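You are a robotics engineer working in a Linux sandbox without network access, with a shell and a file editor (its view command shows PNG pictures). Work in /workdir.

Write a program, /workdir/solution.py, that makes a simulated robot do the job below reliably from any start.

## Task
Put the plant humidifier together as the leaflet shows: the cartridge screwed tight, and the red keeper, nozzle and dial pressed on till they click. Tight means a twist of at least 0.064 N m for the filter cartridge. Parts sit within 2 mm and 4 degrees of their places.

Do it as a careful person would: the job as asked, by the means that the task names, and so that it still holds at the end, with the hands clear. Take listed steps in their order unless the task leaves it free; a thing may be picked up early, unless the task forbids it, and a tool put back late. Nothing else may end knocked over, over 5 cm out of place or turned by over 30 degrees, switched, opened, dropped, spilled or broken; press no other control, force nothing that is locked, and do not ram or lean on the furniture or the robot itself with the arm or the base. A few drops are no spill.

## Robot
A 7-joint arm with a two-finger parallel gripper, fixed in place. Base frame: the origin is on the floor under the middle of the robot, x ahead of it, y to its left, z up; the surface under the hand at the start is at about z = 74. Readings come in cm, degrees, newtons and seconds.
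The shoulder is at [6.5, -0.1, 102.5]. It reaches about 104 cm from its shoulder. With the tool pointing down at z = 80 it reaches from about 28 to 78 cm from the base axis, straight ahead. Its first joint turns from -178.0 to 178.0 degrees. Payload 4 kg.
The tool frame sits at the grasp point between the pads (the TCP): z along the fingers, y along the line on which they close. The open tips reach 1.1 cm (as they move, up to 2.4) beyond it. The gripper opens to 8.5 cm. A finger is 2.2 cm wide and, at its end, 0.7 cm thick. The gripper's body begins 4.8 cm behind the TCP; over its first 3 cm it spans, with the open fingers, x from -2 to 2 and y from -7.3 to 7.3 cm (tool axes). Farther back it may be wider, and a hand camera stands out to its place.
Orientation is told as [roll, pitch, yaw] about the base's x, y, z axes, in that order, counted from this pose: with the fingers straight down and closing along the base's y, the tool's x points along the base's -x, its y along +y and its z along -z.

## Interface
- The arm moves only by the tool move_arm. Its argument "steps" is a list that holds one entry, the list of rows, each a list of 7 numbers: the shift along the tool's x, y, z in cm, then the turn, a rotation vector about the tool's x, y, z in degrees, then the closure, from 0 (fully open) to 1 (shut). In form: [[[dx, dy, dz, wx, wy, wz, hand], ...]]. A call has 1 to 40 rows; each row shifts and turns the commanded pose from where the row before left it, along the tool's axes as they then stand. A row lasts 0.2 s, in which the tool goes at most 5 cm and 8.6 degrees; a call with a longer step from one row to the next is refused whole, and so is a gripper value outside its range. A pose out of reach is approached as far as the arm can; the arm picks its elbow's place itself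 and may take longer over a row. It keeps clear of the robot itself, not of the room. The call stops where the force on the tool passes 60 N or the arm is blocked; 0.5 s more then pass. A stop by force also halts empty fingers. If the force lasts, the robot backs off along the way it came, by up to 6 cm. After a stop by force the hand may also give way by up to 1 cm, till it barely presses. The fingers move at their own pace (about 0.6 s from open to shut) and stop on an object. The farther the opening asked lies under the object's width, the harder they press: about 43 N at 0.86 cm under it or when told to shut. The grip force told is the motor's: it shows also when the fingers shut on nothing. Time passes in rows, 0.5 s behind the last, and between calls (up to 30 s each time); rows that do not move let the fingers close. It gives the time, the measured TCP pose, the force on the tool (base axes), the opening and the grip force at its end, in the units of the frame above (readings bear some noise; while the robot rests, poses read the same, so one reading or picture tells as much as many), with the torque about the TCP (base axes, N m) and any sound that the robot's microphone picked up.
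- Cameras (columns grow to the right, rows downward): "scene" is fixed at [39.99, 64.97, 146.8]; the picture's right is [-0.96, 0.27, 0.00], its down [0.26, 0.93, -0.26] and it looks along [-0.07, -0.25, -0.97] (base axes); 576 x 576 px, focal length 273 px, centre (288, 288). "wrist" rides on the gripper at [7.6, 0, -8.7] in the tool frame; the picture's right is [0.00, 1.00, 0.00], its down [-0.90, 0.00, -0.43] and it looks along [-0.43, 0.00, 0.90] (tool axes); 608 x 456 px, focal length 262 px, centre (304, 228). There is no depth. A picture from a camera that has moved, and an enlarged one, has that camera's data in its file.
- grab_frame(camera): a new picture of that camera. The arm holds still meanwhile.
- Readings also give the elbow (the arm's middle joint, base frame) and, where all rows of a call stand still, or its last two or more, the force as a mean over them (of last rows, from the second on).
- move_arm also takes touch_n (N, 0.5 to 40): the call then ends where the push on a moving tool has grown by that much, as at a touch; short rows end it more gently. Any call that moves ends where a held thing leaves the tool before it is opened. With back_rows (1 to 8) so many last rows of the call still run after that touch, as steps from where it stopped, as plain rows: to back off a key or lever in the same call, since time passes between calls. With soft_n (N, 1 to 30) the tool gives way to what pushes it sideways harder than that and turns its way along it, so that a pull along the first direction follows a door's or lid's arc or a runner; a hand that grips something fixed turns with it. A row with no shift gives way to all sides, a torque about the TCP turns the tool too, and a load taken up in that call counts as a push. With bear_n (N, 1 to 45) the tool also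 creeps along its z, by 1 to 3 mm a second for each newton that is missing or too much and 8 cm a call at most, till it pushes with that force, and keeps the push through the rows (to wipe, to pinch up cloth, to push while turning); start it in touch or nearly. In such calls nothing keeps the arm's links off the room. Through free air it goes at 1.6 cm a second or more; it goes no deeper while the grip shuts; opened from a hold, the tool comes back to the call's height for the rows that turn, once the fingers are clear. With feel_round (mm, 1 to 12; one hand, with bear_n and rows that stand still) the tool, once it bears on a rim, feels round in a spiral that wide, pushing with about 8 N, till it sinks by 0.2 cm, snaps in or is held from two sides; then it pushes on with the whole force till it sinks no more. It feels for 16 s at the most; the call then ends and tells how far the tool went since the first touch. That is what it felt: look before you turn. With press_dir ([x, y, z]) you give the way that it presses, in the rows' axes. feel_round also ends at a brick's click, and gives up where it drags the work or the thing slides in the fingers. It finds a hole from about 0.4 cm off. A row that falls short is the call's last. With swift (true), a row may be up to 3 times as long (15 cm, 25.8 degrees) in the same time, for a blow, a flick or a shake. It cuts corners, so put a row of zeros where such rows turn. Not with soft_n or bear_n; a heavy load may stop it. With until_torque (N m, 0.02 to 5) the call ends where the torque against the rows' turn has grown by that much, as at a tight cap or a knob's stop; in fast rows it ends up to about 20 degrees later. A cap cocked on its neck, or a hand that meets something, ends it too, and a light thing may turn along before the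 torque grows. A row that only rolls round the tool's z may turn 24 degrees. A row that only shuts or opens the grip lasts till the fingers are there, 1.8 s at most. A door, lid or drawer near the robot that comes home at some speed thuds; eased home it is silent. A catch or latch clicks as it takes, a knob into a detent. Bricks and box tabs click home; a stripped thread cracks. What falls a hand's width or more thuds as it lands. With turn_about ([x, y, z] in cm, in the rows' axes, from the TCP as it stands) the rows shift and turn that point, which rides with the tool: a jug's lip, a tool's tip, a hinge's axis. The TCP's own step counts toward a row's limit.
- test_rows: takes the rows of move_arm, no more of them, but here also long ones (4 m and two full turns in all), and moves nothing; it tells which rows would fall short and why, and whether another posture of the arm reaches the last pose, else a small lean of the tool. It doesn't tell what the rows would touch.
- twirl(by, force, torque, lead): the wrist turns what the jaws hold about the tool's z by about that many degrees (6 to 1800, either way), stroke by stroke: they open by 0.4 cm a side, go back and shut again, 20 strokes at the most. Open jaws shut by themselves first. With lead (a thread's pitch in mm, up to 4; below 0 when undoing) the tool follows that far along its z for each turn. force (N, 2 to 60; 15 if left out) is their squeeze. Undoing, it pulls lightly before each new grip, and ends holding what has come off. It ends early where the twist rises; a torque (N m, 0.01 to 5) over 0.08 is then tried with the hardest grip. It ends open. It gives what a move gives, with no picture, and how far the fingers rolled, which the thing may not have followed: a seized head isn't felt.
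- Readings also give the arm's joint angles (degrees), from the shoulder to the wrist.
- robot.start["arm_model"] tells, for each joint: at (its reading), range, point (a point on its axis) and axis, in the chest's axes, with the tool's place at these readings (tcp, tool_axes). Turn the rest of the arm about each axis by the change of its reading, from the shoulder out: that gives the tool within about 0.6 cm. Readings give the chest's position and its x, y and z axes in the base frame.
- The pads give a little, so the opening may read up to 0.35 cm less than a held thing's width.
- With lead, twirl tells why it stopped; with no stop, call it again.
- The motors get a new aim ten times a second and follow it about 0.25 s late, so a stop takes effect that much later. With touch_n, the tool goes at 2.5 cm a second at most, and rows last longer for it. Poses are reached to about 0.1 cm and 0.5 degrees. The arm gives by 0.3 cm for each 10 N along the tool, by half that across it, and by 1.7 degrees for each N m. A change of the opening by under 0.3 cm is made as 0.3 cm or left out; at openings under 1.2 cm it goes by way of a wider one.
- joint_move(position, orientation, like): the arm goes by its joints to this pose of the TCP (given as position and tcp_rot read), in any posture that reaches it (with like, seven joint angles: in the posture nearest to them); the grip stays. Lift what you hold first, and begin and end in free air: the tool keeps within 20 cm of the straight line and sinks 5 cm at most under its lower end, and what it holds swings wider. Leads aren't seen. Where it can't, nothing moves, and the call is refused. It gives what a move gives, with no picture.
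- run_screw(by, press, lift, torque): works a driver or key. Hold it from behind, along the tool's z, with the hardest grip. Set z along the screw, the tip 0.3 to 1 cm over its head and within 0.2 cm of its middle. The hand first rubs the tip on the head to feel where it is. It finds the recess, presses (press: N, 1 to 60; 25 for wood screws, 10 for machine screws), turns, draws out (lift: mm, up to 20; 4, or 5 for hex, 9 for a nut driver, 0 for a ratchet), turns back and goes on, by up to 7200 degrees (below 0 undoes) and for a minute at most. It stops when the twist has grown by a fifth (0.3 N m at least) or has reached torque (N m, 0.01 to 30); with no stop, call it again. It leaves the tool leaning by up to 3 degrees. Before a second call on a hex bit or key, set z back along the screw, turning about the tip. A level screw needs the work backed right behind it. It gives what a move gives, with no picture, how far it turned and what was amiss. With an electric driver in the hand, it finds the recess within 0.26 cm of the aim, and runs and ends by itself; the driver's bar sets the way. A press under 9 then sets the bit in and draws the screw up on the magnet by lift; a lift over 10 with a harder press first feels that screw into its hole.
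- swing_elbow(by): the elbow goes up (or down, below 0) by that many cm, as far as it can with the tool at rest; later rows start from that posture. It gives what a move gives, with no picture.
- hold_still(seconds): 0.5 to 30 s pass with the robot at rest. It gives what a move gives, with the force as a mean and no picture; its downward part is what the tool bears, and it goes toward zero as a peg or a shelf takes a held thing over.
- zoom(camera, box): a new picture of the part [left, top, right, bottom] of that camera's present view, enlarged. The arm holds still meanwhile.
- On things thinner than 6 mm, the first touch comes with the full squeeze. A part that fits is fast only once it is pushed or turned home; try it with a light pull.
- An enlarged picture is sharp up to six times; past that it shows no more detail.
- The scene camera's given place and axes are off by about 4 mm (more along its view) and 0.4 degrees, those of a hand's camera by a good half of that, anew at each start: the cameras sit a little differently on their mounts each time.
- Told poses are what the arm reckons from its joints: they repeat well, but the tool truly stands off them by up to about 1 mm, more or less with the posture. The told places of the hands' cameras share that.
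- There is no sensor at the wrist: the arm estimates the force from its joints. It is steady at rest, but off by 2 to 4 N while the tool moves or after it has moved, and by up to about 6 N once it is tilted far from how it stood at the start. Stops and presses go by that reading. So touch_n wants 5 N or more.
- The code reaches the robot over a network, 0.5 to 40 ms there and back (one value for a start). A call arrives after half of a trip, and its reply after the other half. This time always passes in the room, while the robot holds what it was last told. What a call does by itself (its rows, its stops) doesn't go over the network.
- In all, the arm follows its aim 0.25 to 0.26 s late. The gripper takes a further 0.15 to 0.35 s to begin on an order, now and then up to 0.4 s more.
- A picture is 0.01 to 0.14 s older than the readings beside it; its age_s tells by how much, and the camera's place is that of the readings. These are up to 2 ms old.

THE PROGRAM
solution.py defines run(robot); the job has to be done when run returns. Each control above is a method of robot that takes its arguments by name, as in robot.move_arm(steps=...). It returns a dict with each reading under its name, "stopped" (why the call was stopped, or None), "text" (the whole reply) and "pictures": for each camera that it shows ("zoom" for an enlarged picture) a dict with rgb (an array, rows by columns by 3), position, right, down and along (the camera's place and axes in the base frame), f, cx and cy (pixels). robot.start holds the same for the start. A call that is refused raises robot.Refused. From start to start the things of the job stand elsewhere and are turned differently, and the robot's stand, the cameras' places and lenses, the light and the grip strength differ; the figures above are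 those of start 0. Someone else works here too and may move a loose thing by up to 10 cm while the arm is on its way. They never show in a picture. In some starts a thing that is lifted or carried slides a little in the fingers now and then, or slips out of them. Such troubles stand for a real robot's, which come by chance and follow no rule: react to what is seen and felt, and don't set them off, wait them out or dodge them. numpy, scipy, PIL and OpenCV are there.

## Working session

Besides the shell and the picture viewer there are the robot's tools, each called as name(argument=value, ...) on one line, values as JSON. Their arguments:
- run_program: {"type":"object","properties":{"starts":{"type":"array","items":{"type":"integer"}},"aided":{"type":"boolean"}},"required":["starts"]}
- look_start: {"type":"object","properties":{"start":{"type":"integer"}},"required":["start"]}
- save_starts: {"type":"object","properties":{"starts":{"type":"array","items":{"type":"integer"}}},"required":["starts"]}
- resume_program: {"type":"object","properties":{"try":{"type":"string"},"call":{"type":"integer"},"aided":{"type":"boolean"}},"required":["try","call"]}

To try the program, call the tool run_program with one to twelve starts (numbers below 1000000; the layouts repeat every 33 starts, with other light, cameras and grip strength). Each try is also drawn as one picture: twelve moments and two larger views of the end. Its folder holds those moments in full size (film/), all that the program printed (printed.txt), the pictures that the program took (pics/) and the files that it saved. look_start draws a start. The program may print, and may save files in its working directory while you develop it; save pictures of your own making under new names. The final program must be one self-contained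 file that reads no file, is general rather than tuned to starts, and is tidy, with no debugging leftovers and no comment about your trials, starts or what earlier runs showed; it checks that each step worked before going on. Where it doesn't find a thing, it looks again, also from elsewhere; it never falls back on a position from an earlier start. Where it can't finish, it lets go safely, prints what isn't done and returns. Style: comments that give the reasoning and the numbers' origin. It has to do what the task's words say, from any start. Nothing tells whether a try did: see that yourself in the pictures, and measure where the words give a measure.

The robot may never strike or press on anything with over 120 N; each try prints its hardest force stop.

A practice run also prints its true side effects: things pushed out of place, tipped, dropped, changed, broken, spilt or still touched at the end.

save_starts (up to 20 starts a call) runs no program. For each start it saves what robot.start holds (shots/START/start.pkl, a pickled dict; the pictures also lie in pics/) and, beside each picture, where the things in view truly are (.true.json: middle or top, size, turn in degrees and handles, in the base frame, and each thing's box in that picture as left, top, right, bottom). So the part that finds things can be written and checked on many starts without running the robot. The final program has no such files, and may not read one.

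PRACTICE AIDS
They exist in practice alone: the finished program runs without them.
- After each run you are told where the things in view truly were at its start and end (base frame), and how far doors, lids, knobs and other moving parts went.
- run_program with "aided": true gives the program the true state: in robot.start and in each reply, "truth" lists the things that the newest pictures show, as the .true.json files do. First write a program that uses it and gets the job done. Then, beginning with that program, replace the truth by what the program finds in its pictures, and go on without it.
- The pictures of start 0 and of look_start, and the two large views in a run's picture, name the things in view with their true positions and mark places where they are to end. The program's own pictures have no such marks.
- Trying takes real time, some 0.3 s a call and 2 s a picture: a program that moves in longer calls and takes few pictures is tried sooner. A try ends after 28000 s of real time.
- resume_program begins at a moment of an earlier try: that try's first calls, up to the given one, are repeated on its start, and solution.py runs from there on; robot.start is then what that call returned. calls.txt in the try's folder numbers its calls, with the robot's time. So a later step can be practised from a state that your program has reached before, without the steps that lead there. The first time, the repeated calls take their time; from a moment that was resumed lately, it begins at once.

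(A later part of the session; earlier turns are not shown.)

```bash
cd /workdir; cat src/60_bench.py
```

```text
# --------------------------------------------------------------------------
# Grips. A grip is the part's pose in the tool frame. The pads always close across
# the part's axis, so the hand may turn freely about it between taking and placing.
# --------------------------------------------------------------------------

PAD = 1.1       # half a pad's width
ROOM = 0.7      # how far the jaws open beyond a part to let it go
HOVER = 4.0     # from so far above, the hand comes straight down
HANDY = (42.0, 63.0)    # between these distances from the shoulder it may both point down and tilt
HEADINGS = np.arange(-150.0, 151.0, 15.0)    # counted from outward
TILTS = np.arange(-65.0, 66.0, 5.0)

# A way to take a part: its cost, the hand's pose, and the opening on the way down.
Grasp = namedtuple("Grasp", "cost hand opening")
# A way to set a part down: where, the hand's heading, and the part's quarter turns from upright.
Berth = namedtuple("Berth", "spot heading quarters")
# A part's way from a grasp to a berth, or to its seat if there is no berth.
Move = namedtuple("Move", "cost part grasp berth")


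def standing_grip(part, tilt):
    """The grip on an upright part; a tilted pad takes it near its lower corner."""
    axes = hand_axes(0.0, tilt)
    edge = np.array([-0.65 * np.clip(tilt / 25.0, -1, 1), 0.0, tip_reach(part.waist)])
    height = part.tips_at + (PAD - abs(edge[0])) * abs(np.sin(np.radians(tilt)))
    return relative((height * Z - axes @ edge, axes), (np.zeros(3), np.eye(3)))


def lying_grasp(part, pose, side, tilt):
    """The hand's pose at a lying part, with the camera at its top (side 1) or foot (-1)."""
    foot, axis = pose[0], pose[1][:, 2]
    axes = hand_axes(azimuth(side * axis), tilt)
    # The pads' lower corner goes 0.3 over the surface. For standing the part up, it goes
    # so far from the foot that the other corner will be clear of the table.
    along = 0.35 + 2 * PAD * np.cos(np.radians(tilt)) if side * tilt < -20 else 0.0
    along = np.clip(along, 0.5 * part.height, 0.7 * part.height)
    corner = foot + along * axis - (part.radius - 0.3) * Z
    edge = [-PAD * np.clip(tilt / 25.0, -1, 1), 0.0, tip_reach(part.waist)]
    return corner - axes @ edge, axes


def upright_tilt(grip):
    """The hand's tilt at which the part in it is upright."""
    return np.degrees(np.arctan2(grip[1][0, 2], -grip[1][2, 2]))


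def holding(grip, foot, heading):
    """The hand's pose that has the held part upright, with its foot at a place."""
    axes = hand_axes(heading, upright_tilt(grip))
    return foot - axes @ grip[0], axes


def berthed(part, grip, berth):
    """The hand's pose at a berth, and how far the part has to drop for the pads to stay clear."""
    axes = hand_axes(berth.heading, upright_tilt(grip) + 90.0 * berth.quarters)
    middle = berth.spot + Z * (part.radius if berth.quarters % 2 else part.height / 2)
    point = middle - axes @ (grip[0] + grip[1][:, 2] * part.height / 2)
    lowest = point[2] + axes[2, 2] * tip_reach(part.waist) - PAD * abs(axes[2, 0])
    drop = max(0.0, berth.spot[2] + 0.2 - lowest)
    return (point + drop * Z, axes), drop


def cheapest(options):
    """The first-ranked of (cost, ...) options, or None if none has a finite cost."""
    return min((o for o in options if np.isfinite(o[0])), key=lambda o: o[0], default=None)


# --------------------------------------------------------------------------
# What stands on the bench, and plans for the hand among it
# --------------------------------------------------------------------------

class Bench:
    def __init__(self):
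        self.top = 74.0    # the task's figure; measured later with the camera's mount
        self.kit = make_kit()
        self.base, *self.steps = self.kit.values()
        self.ground = None

    def table(self, points):
        return points[..., 2] - self.top

    def parts(self, *skipped):
        """The parts whose places are known, as obstacles."""
        return [p.obstacle() for p in self.kit.values() if p.pose is not None and p not in skipped]

    def things(self, *skipped):
        return self.parts(*skipped) + ([self.ground.distance] if self.ground else [])

    def place(self, part, pose):
        """Note a part's pose; what is seated on it goes along."""
        part.pose = pose
        for other in self.kit.values():
            if other.host is part and other.seated:
                self.place(other, pose and (other.seat, np.eye(3)))

    def lose(self, part, where=None):
        """Forget a part's pose; it is to be looked for again, and may lie any way up."""
        part.last_seen = part.middle if where is None else where
        part.seated, part.done, part.tumbled = False, False, True
        self.place(part, None)

    def surfaces(self):
        """Heights and colours of what a dropped part may lie on: the table, and the bowl or lid."""
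        lid = self.kit["lid"]
        return [(self.top, "table"), (self.top + (lid.rise + 1.1 if lid.seated else FLOOR), "white")]

    def on_table(self, points):
        """Which points are over the table and within the arm's reach; the map may lack 6 cm."""
        near = reach(points) < 92.0
        return near & (self.ground.room(points) > -6.0) if self.ground else near

    def rests(self, part, pose):
        """Whether a part can be there: on the table beside the others, or on the base's top."""
        with self.supposing():
            part.pose = pose
            middle, aloft = part.middle, part.bottom[2] > self.top + 1.0
        if aloft:
            return self.base.pose is not None and norm((middle - self.base.pose[0])[:2]) < 5.5
        return self.on_table(middle) and all(
            norm((middle - other.middle)[:2]) > (other.radius + part.radius) / 2
            for other in self.kit.values() if other is not part and other.pose)

    @contextmanager
    def supposing(self):
        """Changes to the parts' poses within this are taken back."""
        poses = {part: part.pose for part in self.kit.values()}
        try:
            yield
        finally:
            for part, pose in poses.items():
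                part.pose = pose

    def rate(self, pose, opening, rise=HOVER, own=None):
        """The cost of bringing the hand straight down to a pose; infinite if it cannot be done."""
        postures = [posture(*raised(pose, height)) for height in (-0.5, rise)]
        if any(joints is None for joints in postures):
            return np.inf
        balls = hand_balls(opening)
        swept = np.vstack([placed(balls, raised(pose, h)) for h in np.linspace(0, rise, 4)])
        if clearance(swept, [self.table] + ([own.obstacle()] if own else [])) < 0.1:
            return np.inf
        if own:    # the camera has to see the part that is to be taken, too
            eye = pose[0] + pose[1] @ CAMERA_AT + rise * Z
            sight = np.linspace([*eye, 0.0], [*(pose[0] + pose[1][:, 2]), 1.0], 16)[:-3]
            swept = np.vstack([swept, sight])
        room = clearance(swept, self.things(own))
        return np.inf if room < 0.25 else max(map(strain, postures)) + 0.6 * np.exp(-room / 0.8)

    def grasps(self, part):
        """The best grasp at each tilt, with 0.8 between pad and part, or 0.4 where it is tight."""
        bottom = part.bottom
        if part.lying:
            groups = [[lying_grasp(part, part.pose, side, t)] for side in (1, -1) for t in TILTS]
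        elif part is self.base:    # by its boss, closing between the post and the stud
            groups = [[holding(standing_grip(part, t), bottom, azimuth(side * part.pose[1][:, 1]))]
                      for side in (1, -1) for t in (0.0, 10.0, 20.0)]
        else:
            groups = [[holding(standing_grip(part, t), bottom, outward(bottom) + h) for h in HEADINGS]
                      for t in TILTS[np.abs(TILTS) <= 50]]

        def best(group, opening, penalty):
            penalty += abs(heading_and_tilt(group[0][1])[1]) / 100
            return cheapest(Grasp(penalty + self.rate(hand, opening, own=part), hand, opening)
                            for hand in group)

        return list(filter(None, (best(group, part.waist + 1.6, 0.0)
                                  or best(group, part.waist + 0.8, 0.4) for group in groups)))

    def seating(self, part, grip):
        """The cost and the hand's heading for bringing a part in that grip to its seat."""
        if part.fastening == "screwed":    # the hand swings all round, about its own axis
            if abs(upright_tilt(grip)) > 2.5:
                return np.inf, None
            swept = [placed(hand_balls(part.waist + 1.2), holding(grip, part.seat, heading))
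                     for heading in range(0, 360, 20)]
            if clearance(np.vstack(swept), self.things(self.base, part)) < 0.2:
                return np.inf, None
        foot, rise = part.seat + part.drop * Z, max(HOVER, part.depth + 1.5)
        return cheapest((self.rate(holding(grip, foot, heading), part.waist + ROOM, rise), heading)
                        for heading in outward(foot) + HEADINGS) or (np.inf, None)

    def room_at(self, points, part):
        """How far the table is free round the points, the part itself aside."""
        gaps = [distance(points + height * Z) for distance in self.parts(part) for height in (1, 4)]
        return np.min([self.ground.room(points), *gaps], axis=0)

    def fan(self, centre, radii, angles):
        """Points on the table at these distances from the shoulder and angles from a centre."""
        return np.array([SHOULDER * [1, 1, 0] + radius * level(outward(centre) + angle)
                         for radius, angle in product(radii, angles)]) + self.top * Z

    def handy_points(self):
        return self.fan(self.base.pose[0], np.arange(*HANDY, 1.5), np.arange(-45.0, 46.0, 1.5))

    def spots(self, part, lying):
        """Up to ten free places to set a part down; roomy, handy and near ones first."""
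        points = self.handy_points()
        room = self.room_at(points, part) - (max(part.radius, part.height / 2) if lying
                                             else part.radius)
        merit = (np.minimum(room, 6.0) - 0.1 * np.abs(reach(points) - np.mean(HANDY))
                 - 0.05 * norm(points - part.middle))
        spots = []
        for i in np.argsort(-merit):
            if len(spots) < 10 and room[i] > 1.5 and all(norm(points[i] - s) > 5 for s in spots):
                spots.append(points[i])
        return spots

    def standing_up(self, part, pose, onward):
        """The cost of standing a part up that lay so.

        Setting it down costs the same wherever it lay; onward keeps that for each grip.
        """
        costs = []
        with self.supposing():
            part.pose = pose
            for side, tilt in product((1, -1), (45.0, 55.0, 65.0)):
                grasp = Grasp(0.0, lying_grasp(part, pose, side, -side * tilt), part.waist + 1.6)
                cost = self.rate(grasp.hand, grasp.opening, own=part)
                if np.isfinite(cost) and (side, tilt) not in onward:
                    move = self.berthing(part, [grasp], False)
                    onward[side, tilt] = move.cost if move else np.inf
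                costs.append(cost + onward.get((side, tilt), 0.0))
        return min(costs)

    def berthing(self, part, grasps, lying):
        """The cheapest move that leaves a part upright, or lying, in a handy place."""
        options, onward, spots, start = [], {}, self.spots(part, lying), part.pose
        with self.supposing():
            part.pose = None
            for spot in spots:
                later = {}
                for grasp, quarters, heading in product(grasps, (1, -1) if lying else (0,), HEADINGS):
                    grip = relative(grasp.hand, start)
                    berth = Berth(spot, outward(spot) + heading, quarters)
                    pose, drop = berthed(part, grip, berth)
                    if drop > 0.7 or abs(wrap(upright_tilt(grip) + 90 * quarters)) > TILTS[-1] + 1:
                        continue
                    cost = grasp.cost + drop + self.rate(pose, part.waist + ROOM)
                    if lying and np.isfinite(cost):
                        if (heading, quarters) not in later:
                            later[heading, quarters] = self.standing_up(part, compose(pose, grip), onward)
                        cost += later[heading, quarters]
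                    options.append(Move(cost, part, grasp, berth))
                if any(move.cost < 1.5 + 0.3 * lying for move in options):
                    break
        return cheapest(options)

    def next_move(self, part):
        """The next move that brings a part nearer to its seat.

        A part that cannot go straight there is first stood up in a handy place, and one
        that cannot be stood up from where it is, is first laid down there. If it is
        hemmed in, or its seat is, a neighbour has to make room.
        """
        grasps, start, crowded = self.grasps(part), part.pose, part.seat
        with self.supposing():
            part.pose = None
            move = cheapest(Move(g.cost + self.seating(part, relative(g.hand, start))[0], part, g, None)
                            for g in grasps if start[1][2, 2] > 0.9)
            seat_is_free = np.isfinite(self.seat_cost(part))
        if seat_is_free and not part.seated:
            move = move or self.berthing(part, grasps, False) or self.berthing(part, grasps, True)
            crowded = part.middle
        loose = [p for p in self.kit.values() if p is not part and p.pose and not p.seated]
        for other in sorted(loose, key=lambda p: p.obstacle()(crowded))[:2]:
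            if other is self.base:
                move = move or self.base_move(bearable=0.0, gain=-0.2)
            else:
                move = move or self.berthing(other, self.grasps(other), other.lying)
        if not move:
            raise Trouble(f"the hand cannot get at the {part.name}")
        return move

    def fetching(self, current):
        """A move that brings a later part near, if the growing stack would bar the way to it."""
        for count, part in enumerate(self.steps):
            if part is current or part.seated or not part.pose or not self.kit["cartridge"].done:
                continue
            with self.supposing():
                self.stack(self.steps[:count])
                barred = reach(part.middle) > HANDY[1] + 1.0 and not any(
                    grasp.cost < 0.9 for grasp in self.grasps(part))
            move = barred and self.berthing(part, self.grasps(part), part.lying)
            if move:
                return move
        return None

    def stack(self, parts):
        for part in parts:
            part.pose = part.seat, np.eye(3)

    def seat_cost(self, part):
        """The cost of seating a part in the grip that suits best."""
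        return min(self.seating(part, standing_grip(part, tilt))[0] + abs(tilt) / 100
                   for tilt in (0.0, 10.0, 20.0, 30.0, 40.0))

    def base_cost(self, pose):
        """How hard the two most awkward steps would be with the base there."""
        cartridge, dial = self.kit["cartridge"], self.kit["dial"]
        with self.supposing():
            self.place(self.base, pose)
            cost = 0.0 if cartridge.done else self.seat_cost(cartridge)
            self.stack(self.steps)    # the dial goes on beside the whole stack
            dial.pose = None
            return cost + self.seat_cost(dial)

    def base_move(self, bearable=1.3, gain=0.2):
        """A move that lowers the base's cost by the gain, if that is more than is bearable."""
        base, start = self.base, self.base.pose
        now = self.base_cost(start)
        if now < bearable or self.kit["tank"].seated:    # the tank covers the boss
            return None
        points = self.handy_points()
        options = []
        for point, off in product(points[self.room_at(points, base) > base.radius + 1.5],
                                  np.arange(-90.0, 91.0, 15.0)):
            pose = point, turn(Z * (outward(point) + 180.0 + off))
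            underside = placed(base.balls[base.balls[:, 2] < 1.0], pose)[:, :3] - 0.5 * Z
            gap = self.room_at(underside, base).min() - 0.5
            # Best is well within reach, with the control box half towards the robot, room
            # for a finger all round, and little carrying.
            far = max(0.0, reach(point) - 55.0)
            if gap > 1.0:
                options.append((far / 8 + abs(abs(off) - 45) / 120 + max(0.0, 4.0 - gap) / 2
                                + norm(point - start[0]) / 15, pose))
        grasps = self.grasps(base)
        for _, pose in sorted(options, key=lambda option: option[0])[:30]:
            with self.supposing():
                base.pose = None
                ends = [compose(pose, relative(start, grasp.hand)) for grasp in grasps]
                move = cheapest(Move(grasp.cost + self.rate(end, base.waist + ROOM), base, grasp,
                                     Berth(pose[0], heading_and_tilt(end[1])[0], 0))
                                for grasp, end in zip(grasps, ends))
            if move and self.base_cost(pose) < min(now - gain, 2.0):
                return move
        return None

    def route(self, start, goal, balls, step, unseen):
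        """Three legs of poses from start to goal: up, across and down.

        The way across is as low as keeps 1.5 from all things, and over the height of
        unseen ones.
        """
        obstacles, margin = [self.table, *self.things()], 1.5

        def room(poses, floor=0.0):
            swept = np.vstack([placed(balls, pose) for pose in poses])
            return min(clearance(swept, obstacles), clearance(swept, [self.table]) - floor)

        # Close to its ends a way cannot be freer than they are.
        needs = [min(margin, room([pose])) - 0.15 for pose in (start, goal)]
        hop = norm((goal[0] - start[0])[:2]) < 1.0 and norm(turn_between(start[1], goal[1])) < 10
        climbs, lowest = ([start], [goal]), max(start[0][2], goal[0][2])
        for height in np.arange(lowest, max(lowest + 1.0, self.top + 44.0), 1.5):
            for climb, end, need in zip(climbs, (start, goal), needs):
                below = climb[-1][0][2]
                for z in np.linspace(below, height, 2 + int(height - below))[1:]:
                    climb.append(within_reach(raised(end, z - end[0][2])))
                    if climb[-1] is None or room(climb[-1:]) < need:
                        raise Trouble("no free way up or down for the hand")
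            tops = climbs[0][-1], climbs[1][-1]
            floor, need = (0.0, min(needs)) if hop else (unseen, margin - 0.15)
            if room(swing_along(*tops, 1.0, 4.0), floor) >= need:
                # The arm lags, and would cut the first corner without a pause.
                return climbs[0][1:] + [tops[0]], swing_along(*tops, step, 7.0), climbs[1][-2::-1]
        raise Trouble("no free way across for the hand")

    def viewpoint(self, target, distance, side=Z, slant=0.0, facing=0.0):
        """A free pose whose camera faces the target, from above or slanted from a side."""
        options = []
        for farther, heading, tilt in product((0, 4, 8), HEADINGS, np.arange(-10.0, 46.0, 5.0)):
            eye = target + (distance + farther) * turn(np.cross(Z, side) * slant) @ Z
            axes = hand_axes(outward(target) + heading, tilt)
            pose = eye - axes @ CAMERA_AT, axes
            # Where the target would show: the fingers fill the picture's lower part.
            seen = unit((target - eye) @ axes @ CAMERA_AXES)
            joints = posture(*pose) if seen[2] > 0.82 and seen[1] < 0.2 else None
            if joints is not None:
                options.append((strain(joints) + 3 * (1 - seen[2]) + abs(heading - facing) / 200
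                                + farther / 8, pose))
        obstacles = [self.table, *self.things()]
        for _, pose in sorted(options, key=lambda option: option[0]):
            if clearance(placed(hand_balls(WIDEST), pose), obstacles) > 2.0:
                return pose
        return None
```

```bash
cd /workdir; cat src/70_scout.py
```

```text
# --------------------------------------------------------------------------
# Finding and measuring the parts
# --------------------------------------------------------------------------

SURE = 0.45     # the support that tells a part from others of its colour
STILL = 0.3     # less will do where it is known to be that part


def station(direction, radius, heading=0.0):
    """A pose from which the camera, 40 over the table, sees it to 45 cm on either side."""
    direction = np.clip(direction, -90.0, 90.0)    # farther round, the arm's stand is in its way
    axes = hand_axes(direction + heading, 30.0)
    return SHOULDER * [1, 1, 0] + radius * level(direction) + 114.0 * Z - axes @ CAMERA_AT, axes


def bell(points, centre, width):
    """Weights that add up to 1 and fall off with the level distance from a centre."""
    weights = np.exp(-(norm((points - centre)[:, :2]) / width) ** 2) + 1e-9
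    return weights / weights.sum()


class Scout:
    """Moves the hand about the bench and keeps track of the parts."""

    def __init__(self, robot):
        self.arm, self.bench = Arm(robot), Bench()
        self.kit, self.base = self.bench.kit, self.bench.base
        self.held = self.grip = self.tone = None
        self.calibrated = False
        scene = robot.start["pictures"]["scene"]    # the search begins where this camera aims
        eye, along = np.array(scene["position"]), np.array(scene["along"])
        self.aim = eye + along * (self.bench.top - eye[2]) / along[2]

    def balls(self):
        """The hand and what it holds, in the tool frame."""
        hand = hand_balls(self.arm.width)
        return np.vstack([hand, placed(self.held.balls, self.grip)]) if self.held else hand

    def screens(self, part):
        """What may hide a part from the camera."""
        held = [self.held] if self.held not in (None, part) else []
        return self.bench.parts(part) + [p.obstacle(compose(self.arm.pose, self.grip)) for p in held]

    def check_hold(self):
        """The jaws are told to close well beyond the part, and get there if it is gone."""
        part = self.held
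        if part and self.arm.width < self.arm.asked + 0.2:
            self.held = None
            self.bench.lose(part, self.arm.pose[0])
            raise Trouble(f"the {part.name} slipped out of the fingers")

    def glance(self):
        """Make sure that nothing in view has been moved, for the plans count on the parts' places."""
        view = self.arm.snap()
        keep(view, 'glance')  #DEV
        for part in self.kit.values():
            if part.pose and showing(view, part, part.pose, self.tone, self.screens(part))[1] > 0.2:
                say('  glance', part.name)  #DEV
                mover = self.base if part.seated else part
                if not self.remeasure(mover, 0.6):
                    raise Trouble(f"the {mover.name} has been moved")

    def go(self, goal):
        """Take the hand to a pose: quickly up and across, and down after a glance, feeling its way."""
        arm = self.arm
        unseen = max((part.height + part.seated * part.rise for part in self.kit.values()
                      if part.pose is None and part is not self.held), default=0.0)
        step = 2.0 if self.held else 3.5
        up, across, down = self.bench.route(arm.pose, goal, self.balls(), step, unseen)
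        stopped = arm.follow([*up, *across])
        self.check_hold()
        say('  across', len(across), np.array(arm.reply['joint angles']).round(), 'off', (arm.reply['joint angles'] - posture(*across[-1], 2)).round()) if np.abs(arm.reply['joint angles'] - posture(*across[-1], 2)).max() > 12 else 0  #DEV
        arm.raise_elbow()
        if not stopped and arm.pose[0][2] > goal[0][2] + 5.0:
            self.glance()
        if not stopped and norm(across[-1][0] - goal[0]) > 0.1:
            stopped = arm.follow(down, touch_n=BUMP)
            self.check_hold()
        if stopped or norm(arm.pose[0] - goal[0]) > 1.0:
            say('  go', stopped, arm.pose[0] - goal[0], arm.reply['joint angles'])  #DEV
            raise Trouble("the hand met something on its way")

    def measure(self, part, guess, span, needed, around=None, anyhow=False):
        """The part's pose near a guess, from a close-up of it or of the points around.

        With anyhow, every way in which it may rest is tried. Gives None if the picture
        does not show that part there.
        """
        whole_base = part is self.base and around is None
        if around is None:    # the control box reaches 11 from the base's axis
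            around = guess[0] + circle(10.5, 2.0, 12) if whole_base else placed(part.balls, guess)
        view = self.arm.close_up(around, span + 0.8)
        with self.bench.supposing():
            self.bench.place(part, guess)
            screens, bottom, lying = self.screens(part), part.bottom, part.lying
        # Until the camera's place is known, everything may seem 0.5 higher or lower.
        shifts = [X, Y] if self.calibrated else [X, Y, 0.5 * Z]
        turns = [5 * Z] if lying or anyhow or part is self.base else []
        guesses = [guess]
        if anyhow and part is not self.base:
            guesses = [part.centred(bottom + height * Z, axes) for axes, height in attitudes(part, 10)]
        fits = [Fit(view, part, pose, shifts, turns, span, screens) for pose in guesses]
        fits[0].evidence += 0.1 * abs(fits[0].evidence)    # upright, unless the picture says no
        fit = likeliest(fits)
        guess = guesses[fits.index(fit)]
        if whole_base:
            axes = box_heading(view, fit.pose[0])
            if axes is not None:
                turned = Fit(view, part, (fit.pose[0], axes), shifts, turns, 0.0, screens)
                say('  box', turn_between(fit.pose[1], turned.pose[1])[2], fit.evidence, turned.evidence) if abs(turn_between(fit.pose[1], turned.pose[1])[2]) > 1 else 0  #DEV
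                fit = turned if anyhow else likeliest([turned, fit])
            elif anyhow:
                say('  no box')  #DEV
                return None
        pose = raised(fit.pose, guess[0][2] - fit.pose[0][2])
        own, bare = showing(view, part, pose, self.tone, screens)
        log_fit('measure', view, part, guess, fit, (own, bare), needed, span=span, anyhow=anyhow, calibrated=self.calibrated)  #DEV
        fitting = bare <= 0.5 * own + 0.05
        if part.pose or part is self.base:    # in the shade, white may look like the table
            fitting |= fit.support > 0.65
        else:
            fitting &= own > 0.3
        return pose if fit.support > needed and fitting else None

    def remeasure(self, part, span, needed=STILL, anyhow=False):
        """Measure a part where it should be, and count it as lost if it is not there."""
        pose = self.measure(part, part.pose, span, needed, anyhow=anyhow)
        if pose is None:
            self.bench.lose(part)
        self.bench.place(part, pose)
        return pose is not None

    def guesses(self, view, part):
        """Poses at which the view shows something like the part, nearest to its last place first."""
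        bench = self.bench
        if part is self.base:    # under the tank or the lid, it is found by them
            shown = next((self.kit[name] for name in ("lid", "tank") if self.kit[name].seated), part)
            found = [raised(pose, -shown.rise) for pose in
                     sightings(view, shown, self.tone, bench.top + shown.rise, "table")]
        else:
            found = [pose for surface in bench.surfaces()[:1 + part.tumbled]
                     for pose in sightings(view, part, self.tone, *surface)]
        if part.last_seen is not None:
            found.sort(key=lambda pose: norm(pose[0] - part.last_seen))
        return [pose for pose in found if bench.rests(part, pose)]

    def review(self, view, checked):
        """Check on the loose parts that a view shows, and look in it for the lost ones."""
        loose = [part for part in self.kit.values() if not part.seated]
        for part in loose:
            if part.pose is not None and part not in checked:
                others = [p.obstacle() for p in loose if p is not part and p.pose is not None]
                in_sight = view.shows(placed(part.balls, part.pose)[:, :3], others).mean() > 0.8
                if in_sight or showing(view, part, part.pose, self.tone, others)[1] > 0.2:
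                    self.remeasure(part, 1.0, SURE if in_sight and part is not self.base else STILL)
                    checked.add(part)
        for part in loose:
            for guess in self.guesses(view, part) if part.pose is None else []:
                self.bench.place(part, self.measure(part, guess, 1.6, SURE,
                                                    anyhow=part.tumbled or part is self.base))
                if part.pose is not None:
                    checked.add(part)
                    break

    def interests(self, wanted):
        """The points that a survey should see, and how much each of them matters."""
        centre = np.mean([p.middle for p in self.kit.values() if p.pose] or [self.aim], axis=0)
        spots = self.bench.fan(centre, np.arange(30.0, 90.0, 6.0), np.arange(-48.0, 49.0, 6.0))
        spots = spots[self.bench.on_table(spots)]
        anywhere = bell(spots, centre, 30.0)
        groups = [] if self.bench.ground else [(spots + Z, anywhere)]
        for part in self.kit.values():
            if part.pose is None:
                nearby = 0.0 if part.last_seen is None else 2 * bell(spots, part.last_seen, 12.0)
                groups.append((spots + part.height * Z, anywhere + nearby))
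            elif part is wanted or not part.seated:
                marks = part.halo[::7]
                if part is self.base:    # only the control box tells its heading
                    marks = np.vstack([marks, SPINDLE + circle(2.0, BOX_TOP + 0.1, 12)])
                worth = 1.0 if part in (wanted, self.base) else 0.15
                groups.append((part.pose[0] + marks @ part.pose[1].T,
                               np.full(len(marks), worth / len(marks))))
        return map(np.concatenate, zip(*groups))

    def outlook(self, wanted, views):
        """The station that shows most of what matters, past the fingers and the tall parts."""
        (points, worth), obstacles = self.interests(wanted), self.bench.parts()
        for view, _ in views:
            worth[view.shows(points, obstacles)] *= 0.2
        focus = outward(np.average(points, axis=0, weights=worth))
        options = []
        for aside, radius, heading in product((0, 15, -15, 30, -30), (42, 52, 62), range(-90, 91, 45)):
            pose = station(focus + aside, radius, heading)
            joints = posture(*pose)
            if joints is not None:
                shown = self.arm.view(self.arm.lens, pose).shows(points, obstacles)
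                options.append((0.2 * strain(joints) + abs(aside) / 500
                                - worth @ shown / worth.sum(), pose))
        return cheapest(options)[1]

    def survey(self, wanted):
        """Look over the bench, from more places as long as a part is missing."""
        views, checked = [], set()
        while len(views) < 12:
            self.go(self.outlook(wanted, views))
            self.arm.straighten()
            view = self.arm.snap()
            self.tone = table_tone(view, self.tone)
            keep(view, 'survey', tone=self.tone)  #DEV
            say('  station', outward(view.eye), norm((view.eye - SHOULDER)[:2]), wrap(heading_and_tilt(self.arm.pose[1])[0] - outward(view.eye)), 'missing', [p.name for p in self.kit.values() if not p.pose])  #DEV
            views.append((view, self.tone))
            if self.tone is not None:
                self.review(view, checked)
            missing = [part for part in self.kit.values() if part.pose is None]
            up_to_date = self.base in checked and (wanted in checked or wanted.seated)
            if not missing and (len(views) >= 3 or self.bench.ground and up_to_date):
                break
            for part in missing if len(views) >= 5 else []:
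                part.tumbled = True
        for part in (self.base, wanted):
            if part.pose is None:
                raise Trouble(f"the {part.name} is nowhere to be seen")
        if not self.bench.ground:
            self.bench.ground = Ground([entry for entry in views if entry[1] is not None],
                                       [p for p in self.kit.values() if p.pose], self.bench.top)

    def examine(self, part):
        """See how a part lies: only a look at one of its ends tells which is which."""
        side = part.axis if part.lying else level(outward(part.middle) + 90.0)
        for way, slant in product((side, -side), (35.0, 20.0)):
            pose = self.bench.viewpoint(part.middle, 14.0 + part.height, way, slant)
            if pose:
                self.go(pose)
                break
        if not self.remeasure(part, 1.0, SURE, anyhow=True):
            raise Trouble(f"the {part.name} is not where it seemed to be")
        part.tumbled = False

    def calibrate(self):
        """Find how the camera sits on the hand, from where it sees the base from four places."""
        centre = self.base.point(LEDGE * Z)
        left = level(outward(centre) + 90.0)
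        # The unknowns, each by the size to be expected: the base's place, and the camera's
        # shift (which is mostly along its view) and turn.
        sizes = np.array([5.0, 5.0, 0.15, 0.2, 0.2, 0.5, 0.25, 0.25, 0.25])
        slopes, seen = [], []
        for place in ((32.0,), (17.0,), (20.0, left, 20.0, 90.0), (20.0, -left, 20.0, -90.0)):
            pose = self.bench.viewpoint(centre, *place)
            if pose is None:
                continue
            self.go(pose)
            view = self.arm.close_up(placed(self.base.balls, self.base.pose), 1.7)
            ray, axes = unit(centre - view.eye), view.camera[1]
            fit = likeliest(Fit(view, self.base, (self.base.pose[0] + depth * ray, self.base.pose[1]),
                                np.eye(3), [3 * Z], 0.8, self.screens(self.base))
                            for depth in (-0.6, -0.3, 0.0, 0.3, 0.6))
            log_fit('cal', view, self.base, self.base.pose, fit, None, SURE)  #DEV
            if fit.support < SURE:
                self.bench.lose(self.base)
                raise Trouble("the base is not where it was")
            at = fit.pose[0] + LEDGE * Z
            slopes.append(np.hstack([np.eye(3), -axes, -np.cross(np.radians(axes.T), at - view.eye).T]))
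            seen.append(at - centre)
        if len(seen) < 2:
            raise Trouble("the camera cannot get a good look at the base")
        slopes, seen = np.vstack(slopes) * sizes / 0.06, np.concatenate(seen) / 0.06    # a fit's error
        amounts = np.linalg.solve(slopes.T @ slopes + np.eye(9), slopes.T @ seen)
        say('mount', amounts * sizes, 'resid', np.abs(slopes @ amounts - seen).max() * .06)  #DEV
        if np.abs(slopes @ amounts - seen).max() > 5.0:
            raise Trouble("the views of the base do not agree")
        shift, camera_shift, camera_turn = np.split(amounts * sizes, 3)
        self.arm.mount = compose(self.arm.mount, (camera_shift, turn(camera_turn)))
        self.bench.top += shift[2]
        for part in self.kit.values():
            part.pose = part.pose and raised(part.pose, shift[2])
        self.base.pose = self.base.pose[0] + shift * [1, 1, 0], fit.pose[1]
        self.calibrated = True

    def measure_grip(self):
        """See how the part sits in the fingers: it may have slid down between the pads, or turned."""
        part, hand = self.held, self.arm.pose
        guess, across = compose(hand, self.grip), hand[1][:, 1]
        ahead, pinch = np.cross(across, Z), relative(guess, hand)[0]
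        view, screens = self.arm.close_up(placed(part.balls, guess), 1.6), self.screens(part)

        def fitted(slide, swing):
            axes = turn(swing * across) @ guess[1]
            return Fit(view, part, (hand[0] - axes @ pinch - slide * Z, axes),
                       [0.12 * ahead, 0.1 * across, 0.12 * Z], [2 * across, 0.7 * ahead], 0.35, screens)

        def merit(fit):
            # One picture hardly tells a slide from a shift ahead, but only a slide is likely.
            shift = fit.pose[0] + fit.pose[1] @ pinch - hand[0]
            swing = angle_between(fit.pose[1][:, 2], guess[1][:, 2])
            return fit.support - 3.0 * (shift @ ahead) ** 2 - min(0.06, 0.2 * abs(shift[2]) + swing / 70)

        fit = max((fitted(slide, 0.0) for slide in np.arange(0.0, 1.6, 0.3)), key=merit)
        # A swing shows plainly on a large part; on a small one, trying many would make one up.
        if merit(fit) < (0.65 if max(part.height, part.radius) > 5.0 else SURE):
            swings = product((0.0, 0.5, 1.0), (-12.0, -8.0, -4.0, 4.0, 8.0, 12.0))
            fit = max([fit, *(fitted(*way) for way in swings)], key=merit)
        log_fit('grip', view, part, guess, fit, None, STILL, hand)  #DEV
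        if fit.support < STILL:
            raise Trouble(f"the {part.name} does not sit in the fingers as it should")
        self.grip = relative(hand, fit.pose)
```

```bash
cd /workdir; cat src/80_fitter.py; cat dev/devtools.py; cat dev/lg.sh
```

```text
# --------------------------------------------------------------------------
# Putting the parts together
# --------------------------------------------------------------------------

TIGHT = 0.078      # N m; the task's 0.064 and a fifth
PITCH = 1.5        # mm; this and the thread's length in degrees were measured on the stud
THREAD = 1045.0
PATIENCE = 12      # rounds that one part may take


class Fitter(Scout):
    def __init__(self, robot):
        super().__init__(robot)
        self.home = None    # the berth from which the held part was taken

    def height(self):
        """How far the held part's foot is above its seat."""
        return compose(self.arm.pose, self.grip)[0][2] - self.held.seat[2]

    def grasp(self, part, grasp):
        """Come down on a part, steering by a last look at it, and close the jaws."""
        arm, grip = self.arm, relative(grasp.hand, part.pose)
        arm.jaws(grasp.opening)
        self.go(raised(grasp.hand, HOVER))
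        planned = part.pose
        self.glance()
        if not self.remeasure(part, 1.0):
            raise Trouble(f"the {part.name} is no longer where it was")
        goal = compose(part.pose, relative(planned, grasp.hand))
        arm.trim(raised(goal, HOVER - 0.3), 0.15)
        if arm.shift(goal[0] - arm.pose[0], 0.4, touch_n=BUMP):
            arm.shift(HOVER * Z)
            raise Trouble(f"the fingers met something on the way to the {part.name}")
        arm.trim(goal, 0.08)
        arm.jaws(part.waist - 1.0)    # 0.86 under its width gives the full squeeze
        say('  took', part.name, arm.width, arm.reply['grip_force'], 'miss', arm.pose[0] - goal[0])  #DEV
        if not -0.45 < arm.width - part.waist < 0.25:    # the pads give by up to 0.35
            arm.jaws(grasp.opening)
            arm.shift(HOVER * Z)
            self.bench.lose(part)
            raise Trouble(f"what the fingers closed on is not as wide as the {part.name}")
        heading, tilt = heading_and_tilt(goal[1])
        self.home = Berth(part.bottom, heading, round((tilt - upright_tilt(grip)) / 90))
        self.held, self.grip = part, relative(arm.pose, part.pose)
        self.grip[0][1] = 0.0    # the pads centre it
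        self.bench.place(part, None)

    def let_go(self, pose):
        """Take the load off, open the jaws and rise."""
        part, arm = self.held, self.arm
        if arm.load > 1.5:
            arm.bear(0.0)
        arm.jaws(part.waist + ROOM)
        self.held = None
        self.bench.place(part, pose)
        arm.shift(HOVER * Z)

    def set_down(self, berth):
        part, arm = self.held, self.arm
        self.go(raised(berthed(part, self.grip, berth)[0], 2.0))
        with suppress(Trouble):    # the touch will tell the height in any case
            self.measure_grip()
        goal, drop = berthed(part, self.grip, berth)
        arm.trim(raised(goal, 1.0), 0.2)
        arm.tare()
        arm.shift(goal[0] - arm.pose[0] - (0.0 if drop else 0.3) * Z, 0.2, touch_n=TOUCH - 1)
        self.check_hold()
        say('  set down', part.name, arm.pose[0] - goal[0], 'drop', drop, 'load', arm.load)  #DEV
        foot, axes = compose(goal, self.grip)
        self.let_go((foot - drop * Z, upright_or_flat(axes)))

    def put_back(self):
        """Set the held part down where it came from, or elsewhere if that place is taken."""
        part, berth, hand = self.held, self.home, self.arm.pose
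        if np.isinf(self.bench.rate(berthed(part, self.grip, berth)[0], part.waist + ROOM)):
            with self.bench.supposing():
                part.pose, grasps = compose(hand, self.grip), [Grasp(0.0, hand, None)]
                move = self.bench.berthing(part, grasps, False) or self.bench.berthing(part, grasps, True)
            berth = move.berth if move else berth
        self.set_down(berth)

    def peek(self, heading):
        """Hold the part just so far off its seat that the camera sees both, and measure them."""
        part, arm = self.held, self.arm
        rim = part.mouth + circle(1.0, 0.1, 8)
        hover = holding(self.grip, part.mouth + 1.2 * Z, heading)
        obstacles = [self.bench.table, *self.bench.things()]
        options = sorted(product(range(0, 13, 2), range(-180, 180, 45), (0, 2, 4, 7)),
                         key=lambda o: o[0] + abs(o[1]) / 200 + 1.3 * o[2])
        for back, aside, up in options:
            pose = hover[0] - back * level(heading + aside) + up * Z, hover[1]
            if posture(*pose) is None or clearance(placed(self.balls(), pose), obstacles) < 0.7:
                continue
            view, held = arm.view(arm.lens, pose), part.obstacle(compose(pose, self.grip))
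            if not (view.behind_hand(rim).any() or hidden(rim, view.eye, [held], -0.1).any()):
                break
        else:
            raise Trouble(f"the camera cannot see past the {part.name}")
        say('  peek', back, aside, up)  #DEV
        self.go(pose)
        self.measure_grip()
        around = part.mouth + circle(5.1 if part is self.kit["tank"] else 1.8, 0.0, 8)
        pose = self.measure(part.host, part.host.pose, 0.6, SURE, around)
        if pose is None:
            self.bench.lose(self.base)
            raise Trouble(f"the {part.host.name} is no longer where it was")
        self.bench.place(part.host, pose)

    def lower(self, heading):
        """Let the held part down on its seat; tells whether it went in.

        Where it is checked, a firmer push lets the chamfers do their work. If that does
        not help, the hand steers back onto the axis, and at last it feels round.
        """
        part, arm = self.held, self.arm

        def entered():
            return arm.clicked or self.height() < part.entered

        stuck = 0
        while stuck < 2:
            before = self.height()
            stopped = arm.shift(-Z * (before - (part.drop or -0.3)), 0.2, touch_n=TOUCH)
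            self.check_hold()
            say('  down', compose(arm.pose, self.grip)[0] - part.seat, arm.force - arm.unloaded, bool(stopped))  #DEV
            if stopped:
                self.push((10.0, 14.0), entered)
            if not stopped or entered():
                return True
            arm.bear(0.0)
            stuck = 0 if self.height() < before - 0.3 else stuck + 1
            if stuck == 0:
                on_axis = holding(self.grip, part.seat + (self.height() + 0.15) * Z, heading)
                arm.trim(on_axis, 0.05, self.grip[0])
            elif stuck == 1:
                arm.follow([arm.pose] * 2, bear_n=10, feel_round=3, press_dir=list(-arm.pose[1][2]))
                say('  felt', compose(arm.pose, self.grip)[0] - part.seat, arm.force - arm.unloaded)  #DEV
                arm.bear(0.0)
        return False

    def push(self, loads, too_far):
        """Press down in steps until there is a click, or the hand has sunk too far."""
        for load in loads:
            if self.arm.clicked or too_far():
                break
            self.arm.bear(load)
            say('  press', load, self.arm.pose[0][2] - self.bench.top, self.held and self.height(), self.arm.force - self.arm.unloaded, self.arm.clicked)  #DEV

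    def insert(self):
        """Bring the held part onto its seat, as far as it goes without force."""
        part, arm = self.held, self.arm
        for attempt in range(3):
            heading = self.bench.seating(part, self.grip)[1]
            if heading is None:
                raise Trouble(f"the {part.name} cannot be put on as it is held")
            self.peek(heading)
            self.go(holding(self.grip, part.mouth + 1.2 * Z, heading))
            self.measure_grip()
            arm.trim(holding(self.grip, part.mouth + 0.8 * Z, heading), 0.1, self.grip[0])
            arm.trim(holding(self.grip, part.mouth + 0.4 * Z, heading), 0.05, self.grip[0])
            say('  above', compose(arm.pose, self.grip)[0] - part.mouth)  #DEV
            arm.tare()
            arm.clicked = False
            if self.lower(heading):
                return
            say('  caught', self.height())  #DEV
            arm.shift(Z * (part.depth + 1.2 - self.height()), 0.4)
            self.check_hold()
        raise Trouble(f"the {part.name} does not go on")

    def screw(self):
        """Turn the held cartridge until the twist rises; tells whether it is tight on its seat."""
        part, arm = self.held, self.arm
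        stopped, turned = None, 0.0
        while not stopped and turned < THREAD + 360.0:
            stopped = arm.call("twirl", by=360, force=20, torque=TIGHT, lead=PITCH)
            turned += arm.reply.get("fingers rolled", 0.0) if stopped else 360.0
        # A twist that rises well before the thread's end comes from a cocked cartridge.
        tight = "twist" in (stopped or "") and turned > THREAD - 240.0
        if tight:    # a short, harder stroke makes sure; more would only turn the base along
            arm.call("twirl", by=30, force=30, torque=0.11, lead=PITCH)
        arm.asked = arm.width    # twirl ends open
        arm.tare()
        self.let_go((part.seat, np.eye(3)))
        arm.unwind()
        return tight

    def unscrew(self):
        """Take the held cartridge off its stud again, for a fresh start."""
        part, arm = self.held, self.arm
        part.seated = False
        arm.call("twirl", by=-THREAD - 360.0, force=30, lead=-PITCH)
        arm.asked = arm.width
        arm.jaws(part.waist - 1.0)
        arm.shift(2.0 * Z, 0.2, touch_n=TOUCH)
        arm.unwind()
        self.grip = standing_grip(part, 0.0)
        self.check_hold()

    def thumb(self, part):
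        """Press a part home with the shut fingertips, which push harder than the pads can hold."""
        arm, top = self.arm, part.point(part.height * Z)
        options = []
        for tilt, heading in product(TILTS[np.abs(TILTS) <= 45], outward(top) + HEADINGS):
            axes = hand_axes(heading, tilt)
            pose = top - axes @ [-PAD * np.sign(tilt), 0.0, tip_reach(0.0)], axes
            options.append((self.bench.rate(raised(pose, 0.6), 0.0) + abs(tilt) / 50, pose))
        if not cheapest(options):
            raise Trouble(f"the fingertips cannot get at the {part.name}")
        goal, planned = cheapest(options)[1], part.pose[0]
        arm.jaws(0.0)
        self.go(raised(goal, HOVER))
        pose = self.measure(part, part.pose, 0.6, STILL)
        if pose is None:
            raise Trouble(f"the {part.name} is no longer where it was")
        goal = goal[0] + pose[0] - planned, goal[1]
        arm.trim(raised(goal, 0.6), 0.1)
        arm.tare()
        arm.clicked = False
        arm.shift(-1.2 * Z, 0.2, touch_n=TOUCH)
        # Push fits take 45 N at the most, so after that it is home even if no click was heard.
        self.push(np.arange(10.0, 53.0, 7.0), lambda: arm.pose[0][2] < goal[0][2] - 1.3)
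        home = arm.clicked or arm.load > 45.0 and abs(arm.pose[0][2] - goal[0][2]) < 0.35
        arm.bear(0.0)
        arm.shift(HOVER * Z)
        return home

    def fasten(self):
        """Fasten the held part on its seat and let it go; tells whether it is fast."""
        part, arm = self.held, self.arm
        part.seated = True
        if part.fastening == "screwed":
            return self.screw()
        if part.fastening == "pressed":    # at about the grip's force it slides in the pads
            loads = np.arange(max(10.0, arm.load + 4.0), np.clip(arm.reply["grip_force"], 30, 46), 4.5)
            self.push(loads, lambda: self.height() < -0.2)
        self.let_go((part.seat, np.eye(3)))
        return arm.clicked or part.fastening == "laid"

    def check_seat(self, part):
        """See that a part is on its seat, where the work may have slid or turned a little."""
        if self.measure(part, part.pose, 0.6, SURE):
            return
        self.survey(part)
        self.go(self.bench.viewpoint(part.point(part.height * Z), 16.0) or self.arm.pose)
        if not self.measure(part, part.pose, 0.6, STILL):
            self.bench.lose(part)
            raise Trouble(f"the {part.name} did not stay on its seat")

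    def advance(self, part):
        """One round: look, and make the next move towards a part's being done."""
        if self.held:
            self.put_back()
        self.survey(part)
        if not self.calibrated:
            self.calibrate()
            self.survey(part)
        if part.seated and part.fastening == "pressed":
            part.done = self.thumb(part)
            return self.check_seat(part)

        move = self.bench.base_move() or self.bench.fetching(part)
        if part.tumbled and not move:
            self.examine(part)
        move = move or self.bench.next_move(part)
        say('move', move.part.name, move.cost, 'tilt', heading_and_tilt(move.grasp.hand[1])[1], move.berth and move.berth.spot)  #DEV
        self.grasp(move.part, move.grasp)
        if move.berth:
            return self.set_down(move.berth)
        if part.seated:
            self.unscrew()
        self.insert()
        part.done = self.fasten()
        say('DONE' if part.done else 'NOT FAST', part.name, self.arm.reply['t'])  #DEV
        return self.check_seat(part)

    def inspect(self):
        """Go clear of the finished work, and see that what shows of it is still in place."""
        self.survey(self.base)
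        for name in ("lid", "nozzle", "dial"):
            self.check_seat(self.kit[name])

    def assemble(self):
        """Work in rounds on the first part that is not done, as long as patience lasts."""
        self.arm.unwind()
        rounds = Counter()
        while max(rounds.values(), default=0) < PATIENCE:
            part = next((part for part in self.bench.steps if not part.done), None)
            rounds[part] += 1
            try:
                if part is None:
                    return self.inspect()
                self.advance(part)
            except Trouble as trouble:
                print(f"At the {part.name if part else 'last check'}: {trouble}.")
                say('TROUBLE', trouble)  #DEV
        return None

    def withdraw(self):
        """Put down what is still in the hand, and take the hand clear of the work."""
        with suppress(Trouble):
            if self.held:
                self.put_back()
            self.go(station(outward(self.arm.pose[0]), 40.0))


def run(robot):
    fitter = Fitter(robot)
    note_truth(robot.start)  #DEV
    fitter.assemble()
    fitter.withdraw()
    final_truth(fitter)  #DEV
    undone = [part.name for part in fitter.bench.steps if not part.done]
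    print(f"Not done: {', '.join(undone)}." if undone else "The humidifier is put together.")


import pickle, time, os
np.set_printoptions(suppress=True, precision=2, linewidth=200)
VERBOSE = False
_known = {'stops so far','out of reach, approached as far as the arm can','mean force','text','t','position','tcp_rot','ft_force','moment','grip_width','grip_force','joint angles','elbow','chest position','chest axes','pictures','truth','arm_model',"joints allow a turn about the tool's z of"}
_calls = [0]
def log_call(control, arguments):
    _calls[0] += 1
    if VERBOSE or control == 'twirl': say('   >', control, {k: (len(v[0]) if k == 'steps' else v) for k, v in arguments.items()})
def log_reply(r):
    extra = [l[:130] for l in r['text'].split('\n') if l.split(':')[0] not in _known and 'changed by as much' not in l and l.strip()]
    if VERBOSE or (extra and r['t'] > 0):
        say('   <', r['t'], r['position'], r['tcp_rot'], 'F', r.get('mean force', r['ft_force']), 'M', r['moment'], 'w', r['grip_width'], r['grip_force'], extra or '')
_count = [0]
def keep(view, name, **more):
    _count[0] += 1
    d = {k: v for k, v in view.__dict__.items() if k in ('f','centre','camera','hand')}
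    d['jpg'] = cv2.imencode('.jpg', view.rgb, [cv2.IMWRITE_JPEG_QUALITY, 97])[1]
    pickle.dump(dict(view=d, truth={n: TRUTH[n] for n in FRESH}, **more), open('k%03d_%s.pkl' % (_count[0], name.replace(' ', '_')), 'wb'))
TRUE = {'base':'humidifier base','float ring':'float ring','keeper':'float keeper','cartridge':'filter cartridge','tank':'humidifier tank','pipe':'mist pipe','lid':'tank lid','nozzle':'mist nozzle','dial':'mist dial'}
def true_pose(part, t):
    c = np.array(t['centre'], float)
    if part.name == 'base':
        axes = turn(Z * (t['yaw'] - 90)); return c - axes @ [2.4, 0, 3.0], axes
    axes = np.eye(3) if t['tilt'] < 45 else axes_along(-level(t['yaw']))
    return c - axes[:, 2] * part.height / 2, axes
TRUTH = {}; FRESH = set()
def note_truth(r):
    _calls[0] += 1
    FRESH.clear()
    for t in r.get('truth') or []:
        old = TRUTH.get(t['name'])
        if old and t['name'] in TRUE.values() and t['centre'][2] < 82 and abs(old['centre'][2] - t['centre'][2]) < .2 and norm(np.array(old['centre']) - t['centre']) > 1.5 and old['centre'][2] - 74 < dict(zip(TRUE.values(), (3.2, .9, .9, 1.8, 5.2, 7.7, 1.6, 1.5, 1.1)))[t['name']]: say('  TRUTH moved', t['name'], old['centre'], t['centre'], 'last seen at call', old['call'])
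        t['call'] = _calls[0]
        TRUTH[t['name']] = t; FRESH.add(t['name'])
def log_fit(what, view, part, guess, fit, share, needed, hand=None, **more):
    mid = lambda p: p[0] + p[1][:, 2] * part.height / 2
    out = ['  %s #%d' % (what, _count[0] + 1), part.name, 'sup', fit.support, 'fill', share and '%.2f/%.2f' % tuple(share), 'moved', mid(fit.pose) - mid(guess), 'turn %.1f' % (angle_between(guess[1][:, 2], fit.pose[1][:, 2]) if part.name != 'base' else turn_between(guess[1], fit.pose[1])[2])]
    if TRUE[part.name] in FRESH:
        t = TRUTH[TRUE[part.name]]; tp = true_pose(part, t)
        out += ['ERR', mid(fit.pose) - mid(tp), 'ang %.0f' % (angle_between(tp[1][:, 2], fit.pose[1][:, 2]) if part.name != 'base' else turn_between(tp[1], fit.pose[1])[2]), 'tilt', t['tilt']]
    if fit.support <= needed or (share is not None and share[1] > .5 * share[0] + .05): out += ['REJECT']
    say(*out)
    keep(view, what + '_' + part.name, part=part.name, pose=fit.pose, guess=guess, hand=hand, support=fit.support, share=share, **more)
def final_truth(job):
    job.arm.snap(); say('END t', job.arm.reply['t'], 'cpu %.0f' % time.process_time())
def say(*a):
    with open('log.txt', 'a') as f: print('%4d' % _calls[0], *[('%.2f' % v if isinstance(v, float) else v) for v in a], file=f)
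#!/bin/bash
# lg.sh dir : log without routine measures
grep -v "measure #.*sup 0.[5-9].*tilt [0-9]*$\|sup 0.[012].*REJECT\|  cal #" $1/log.txt | sed 's/np.float64//g; s/array//; s/ fill None//; s/  */ /g' | cut -c1-${2:-170}
```

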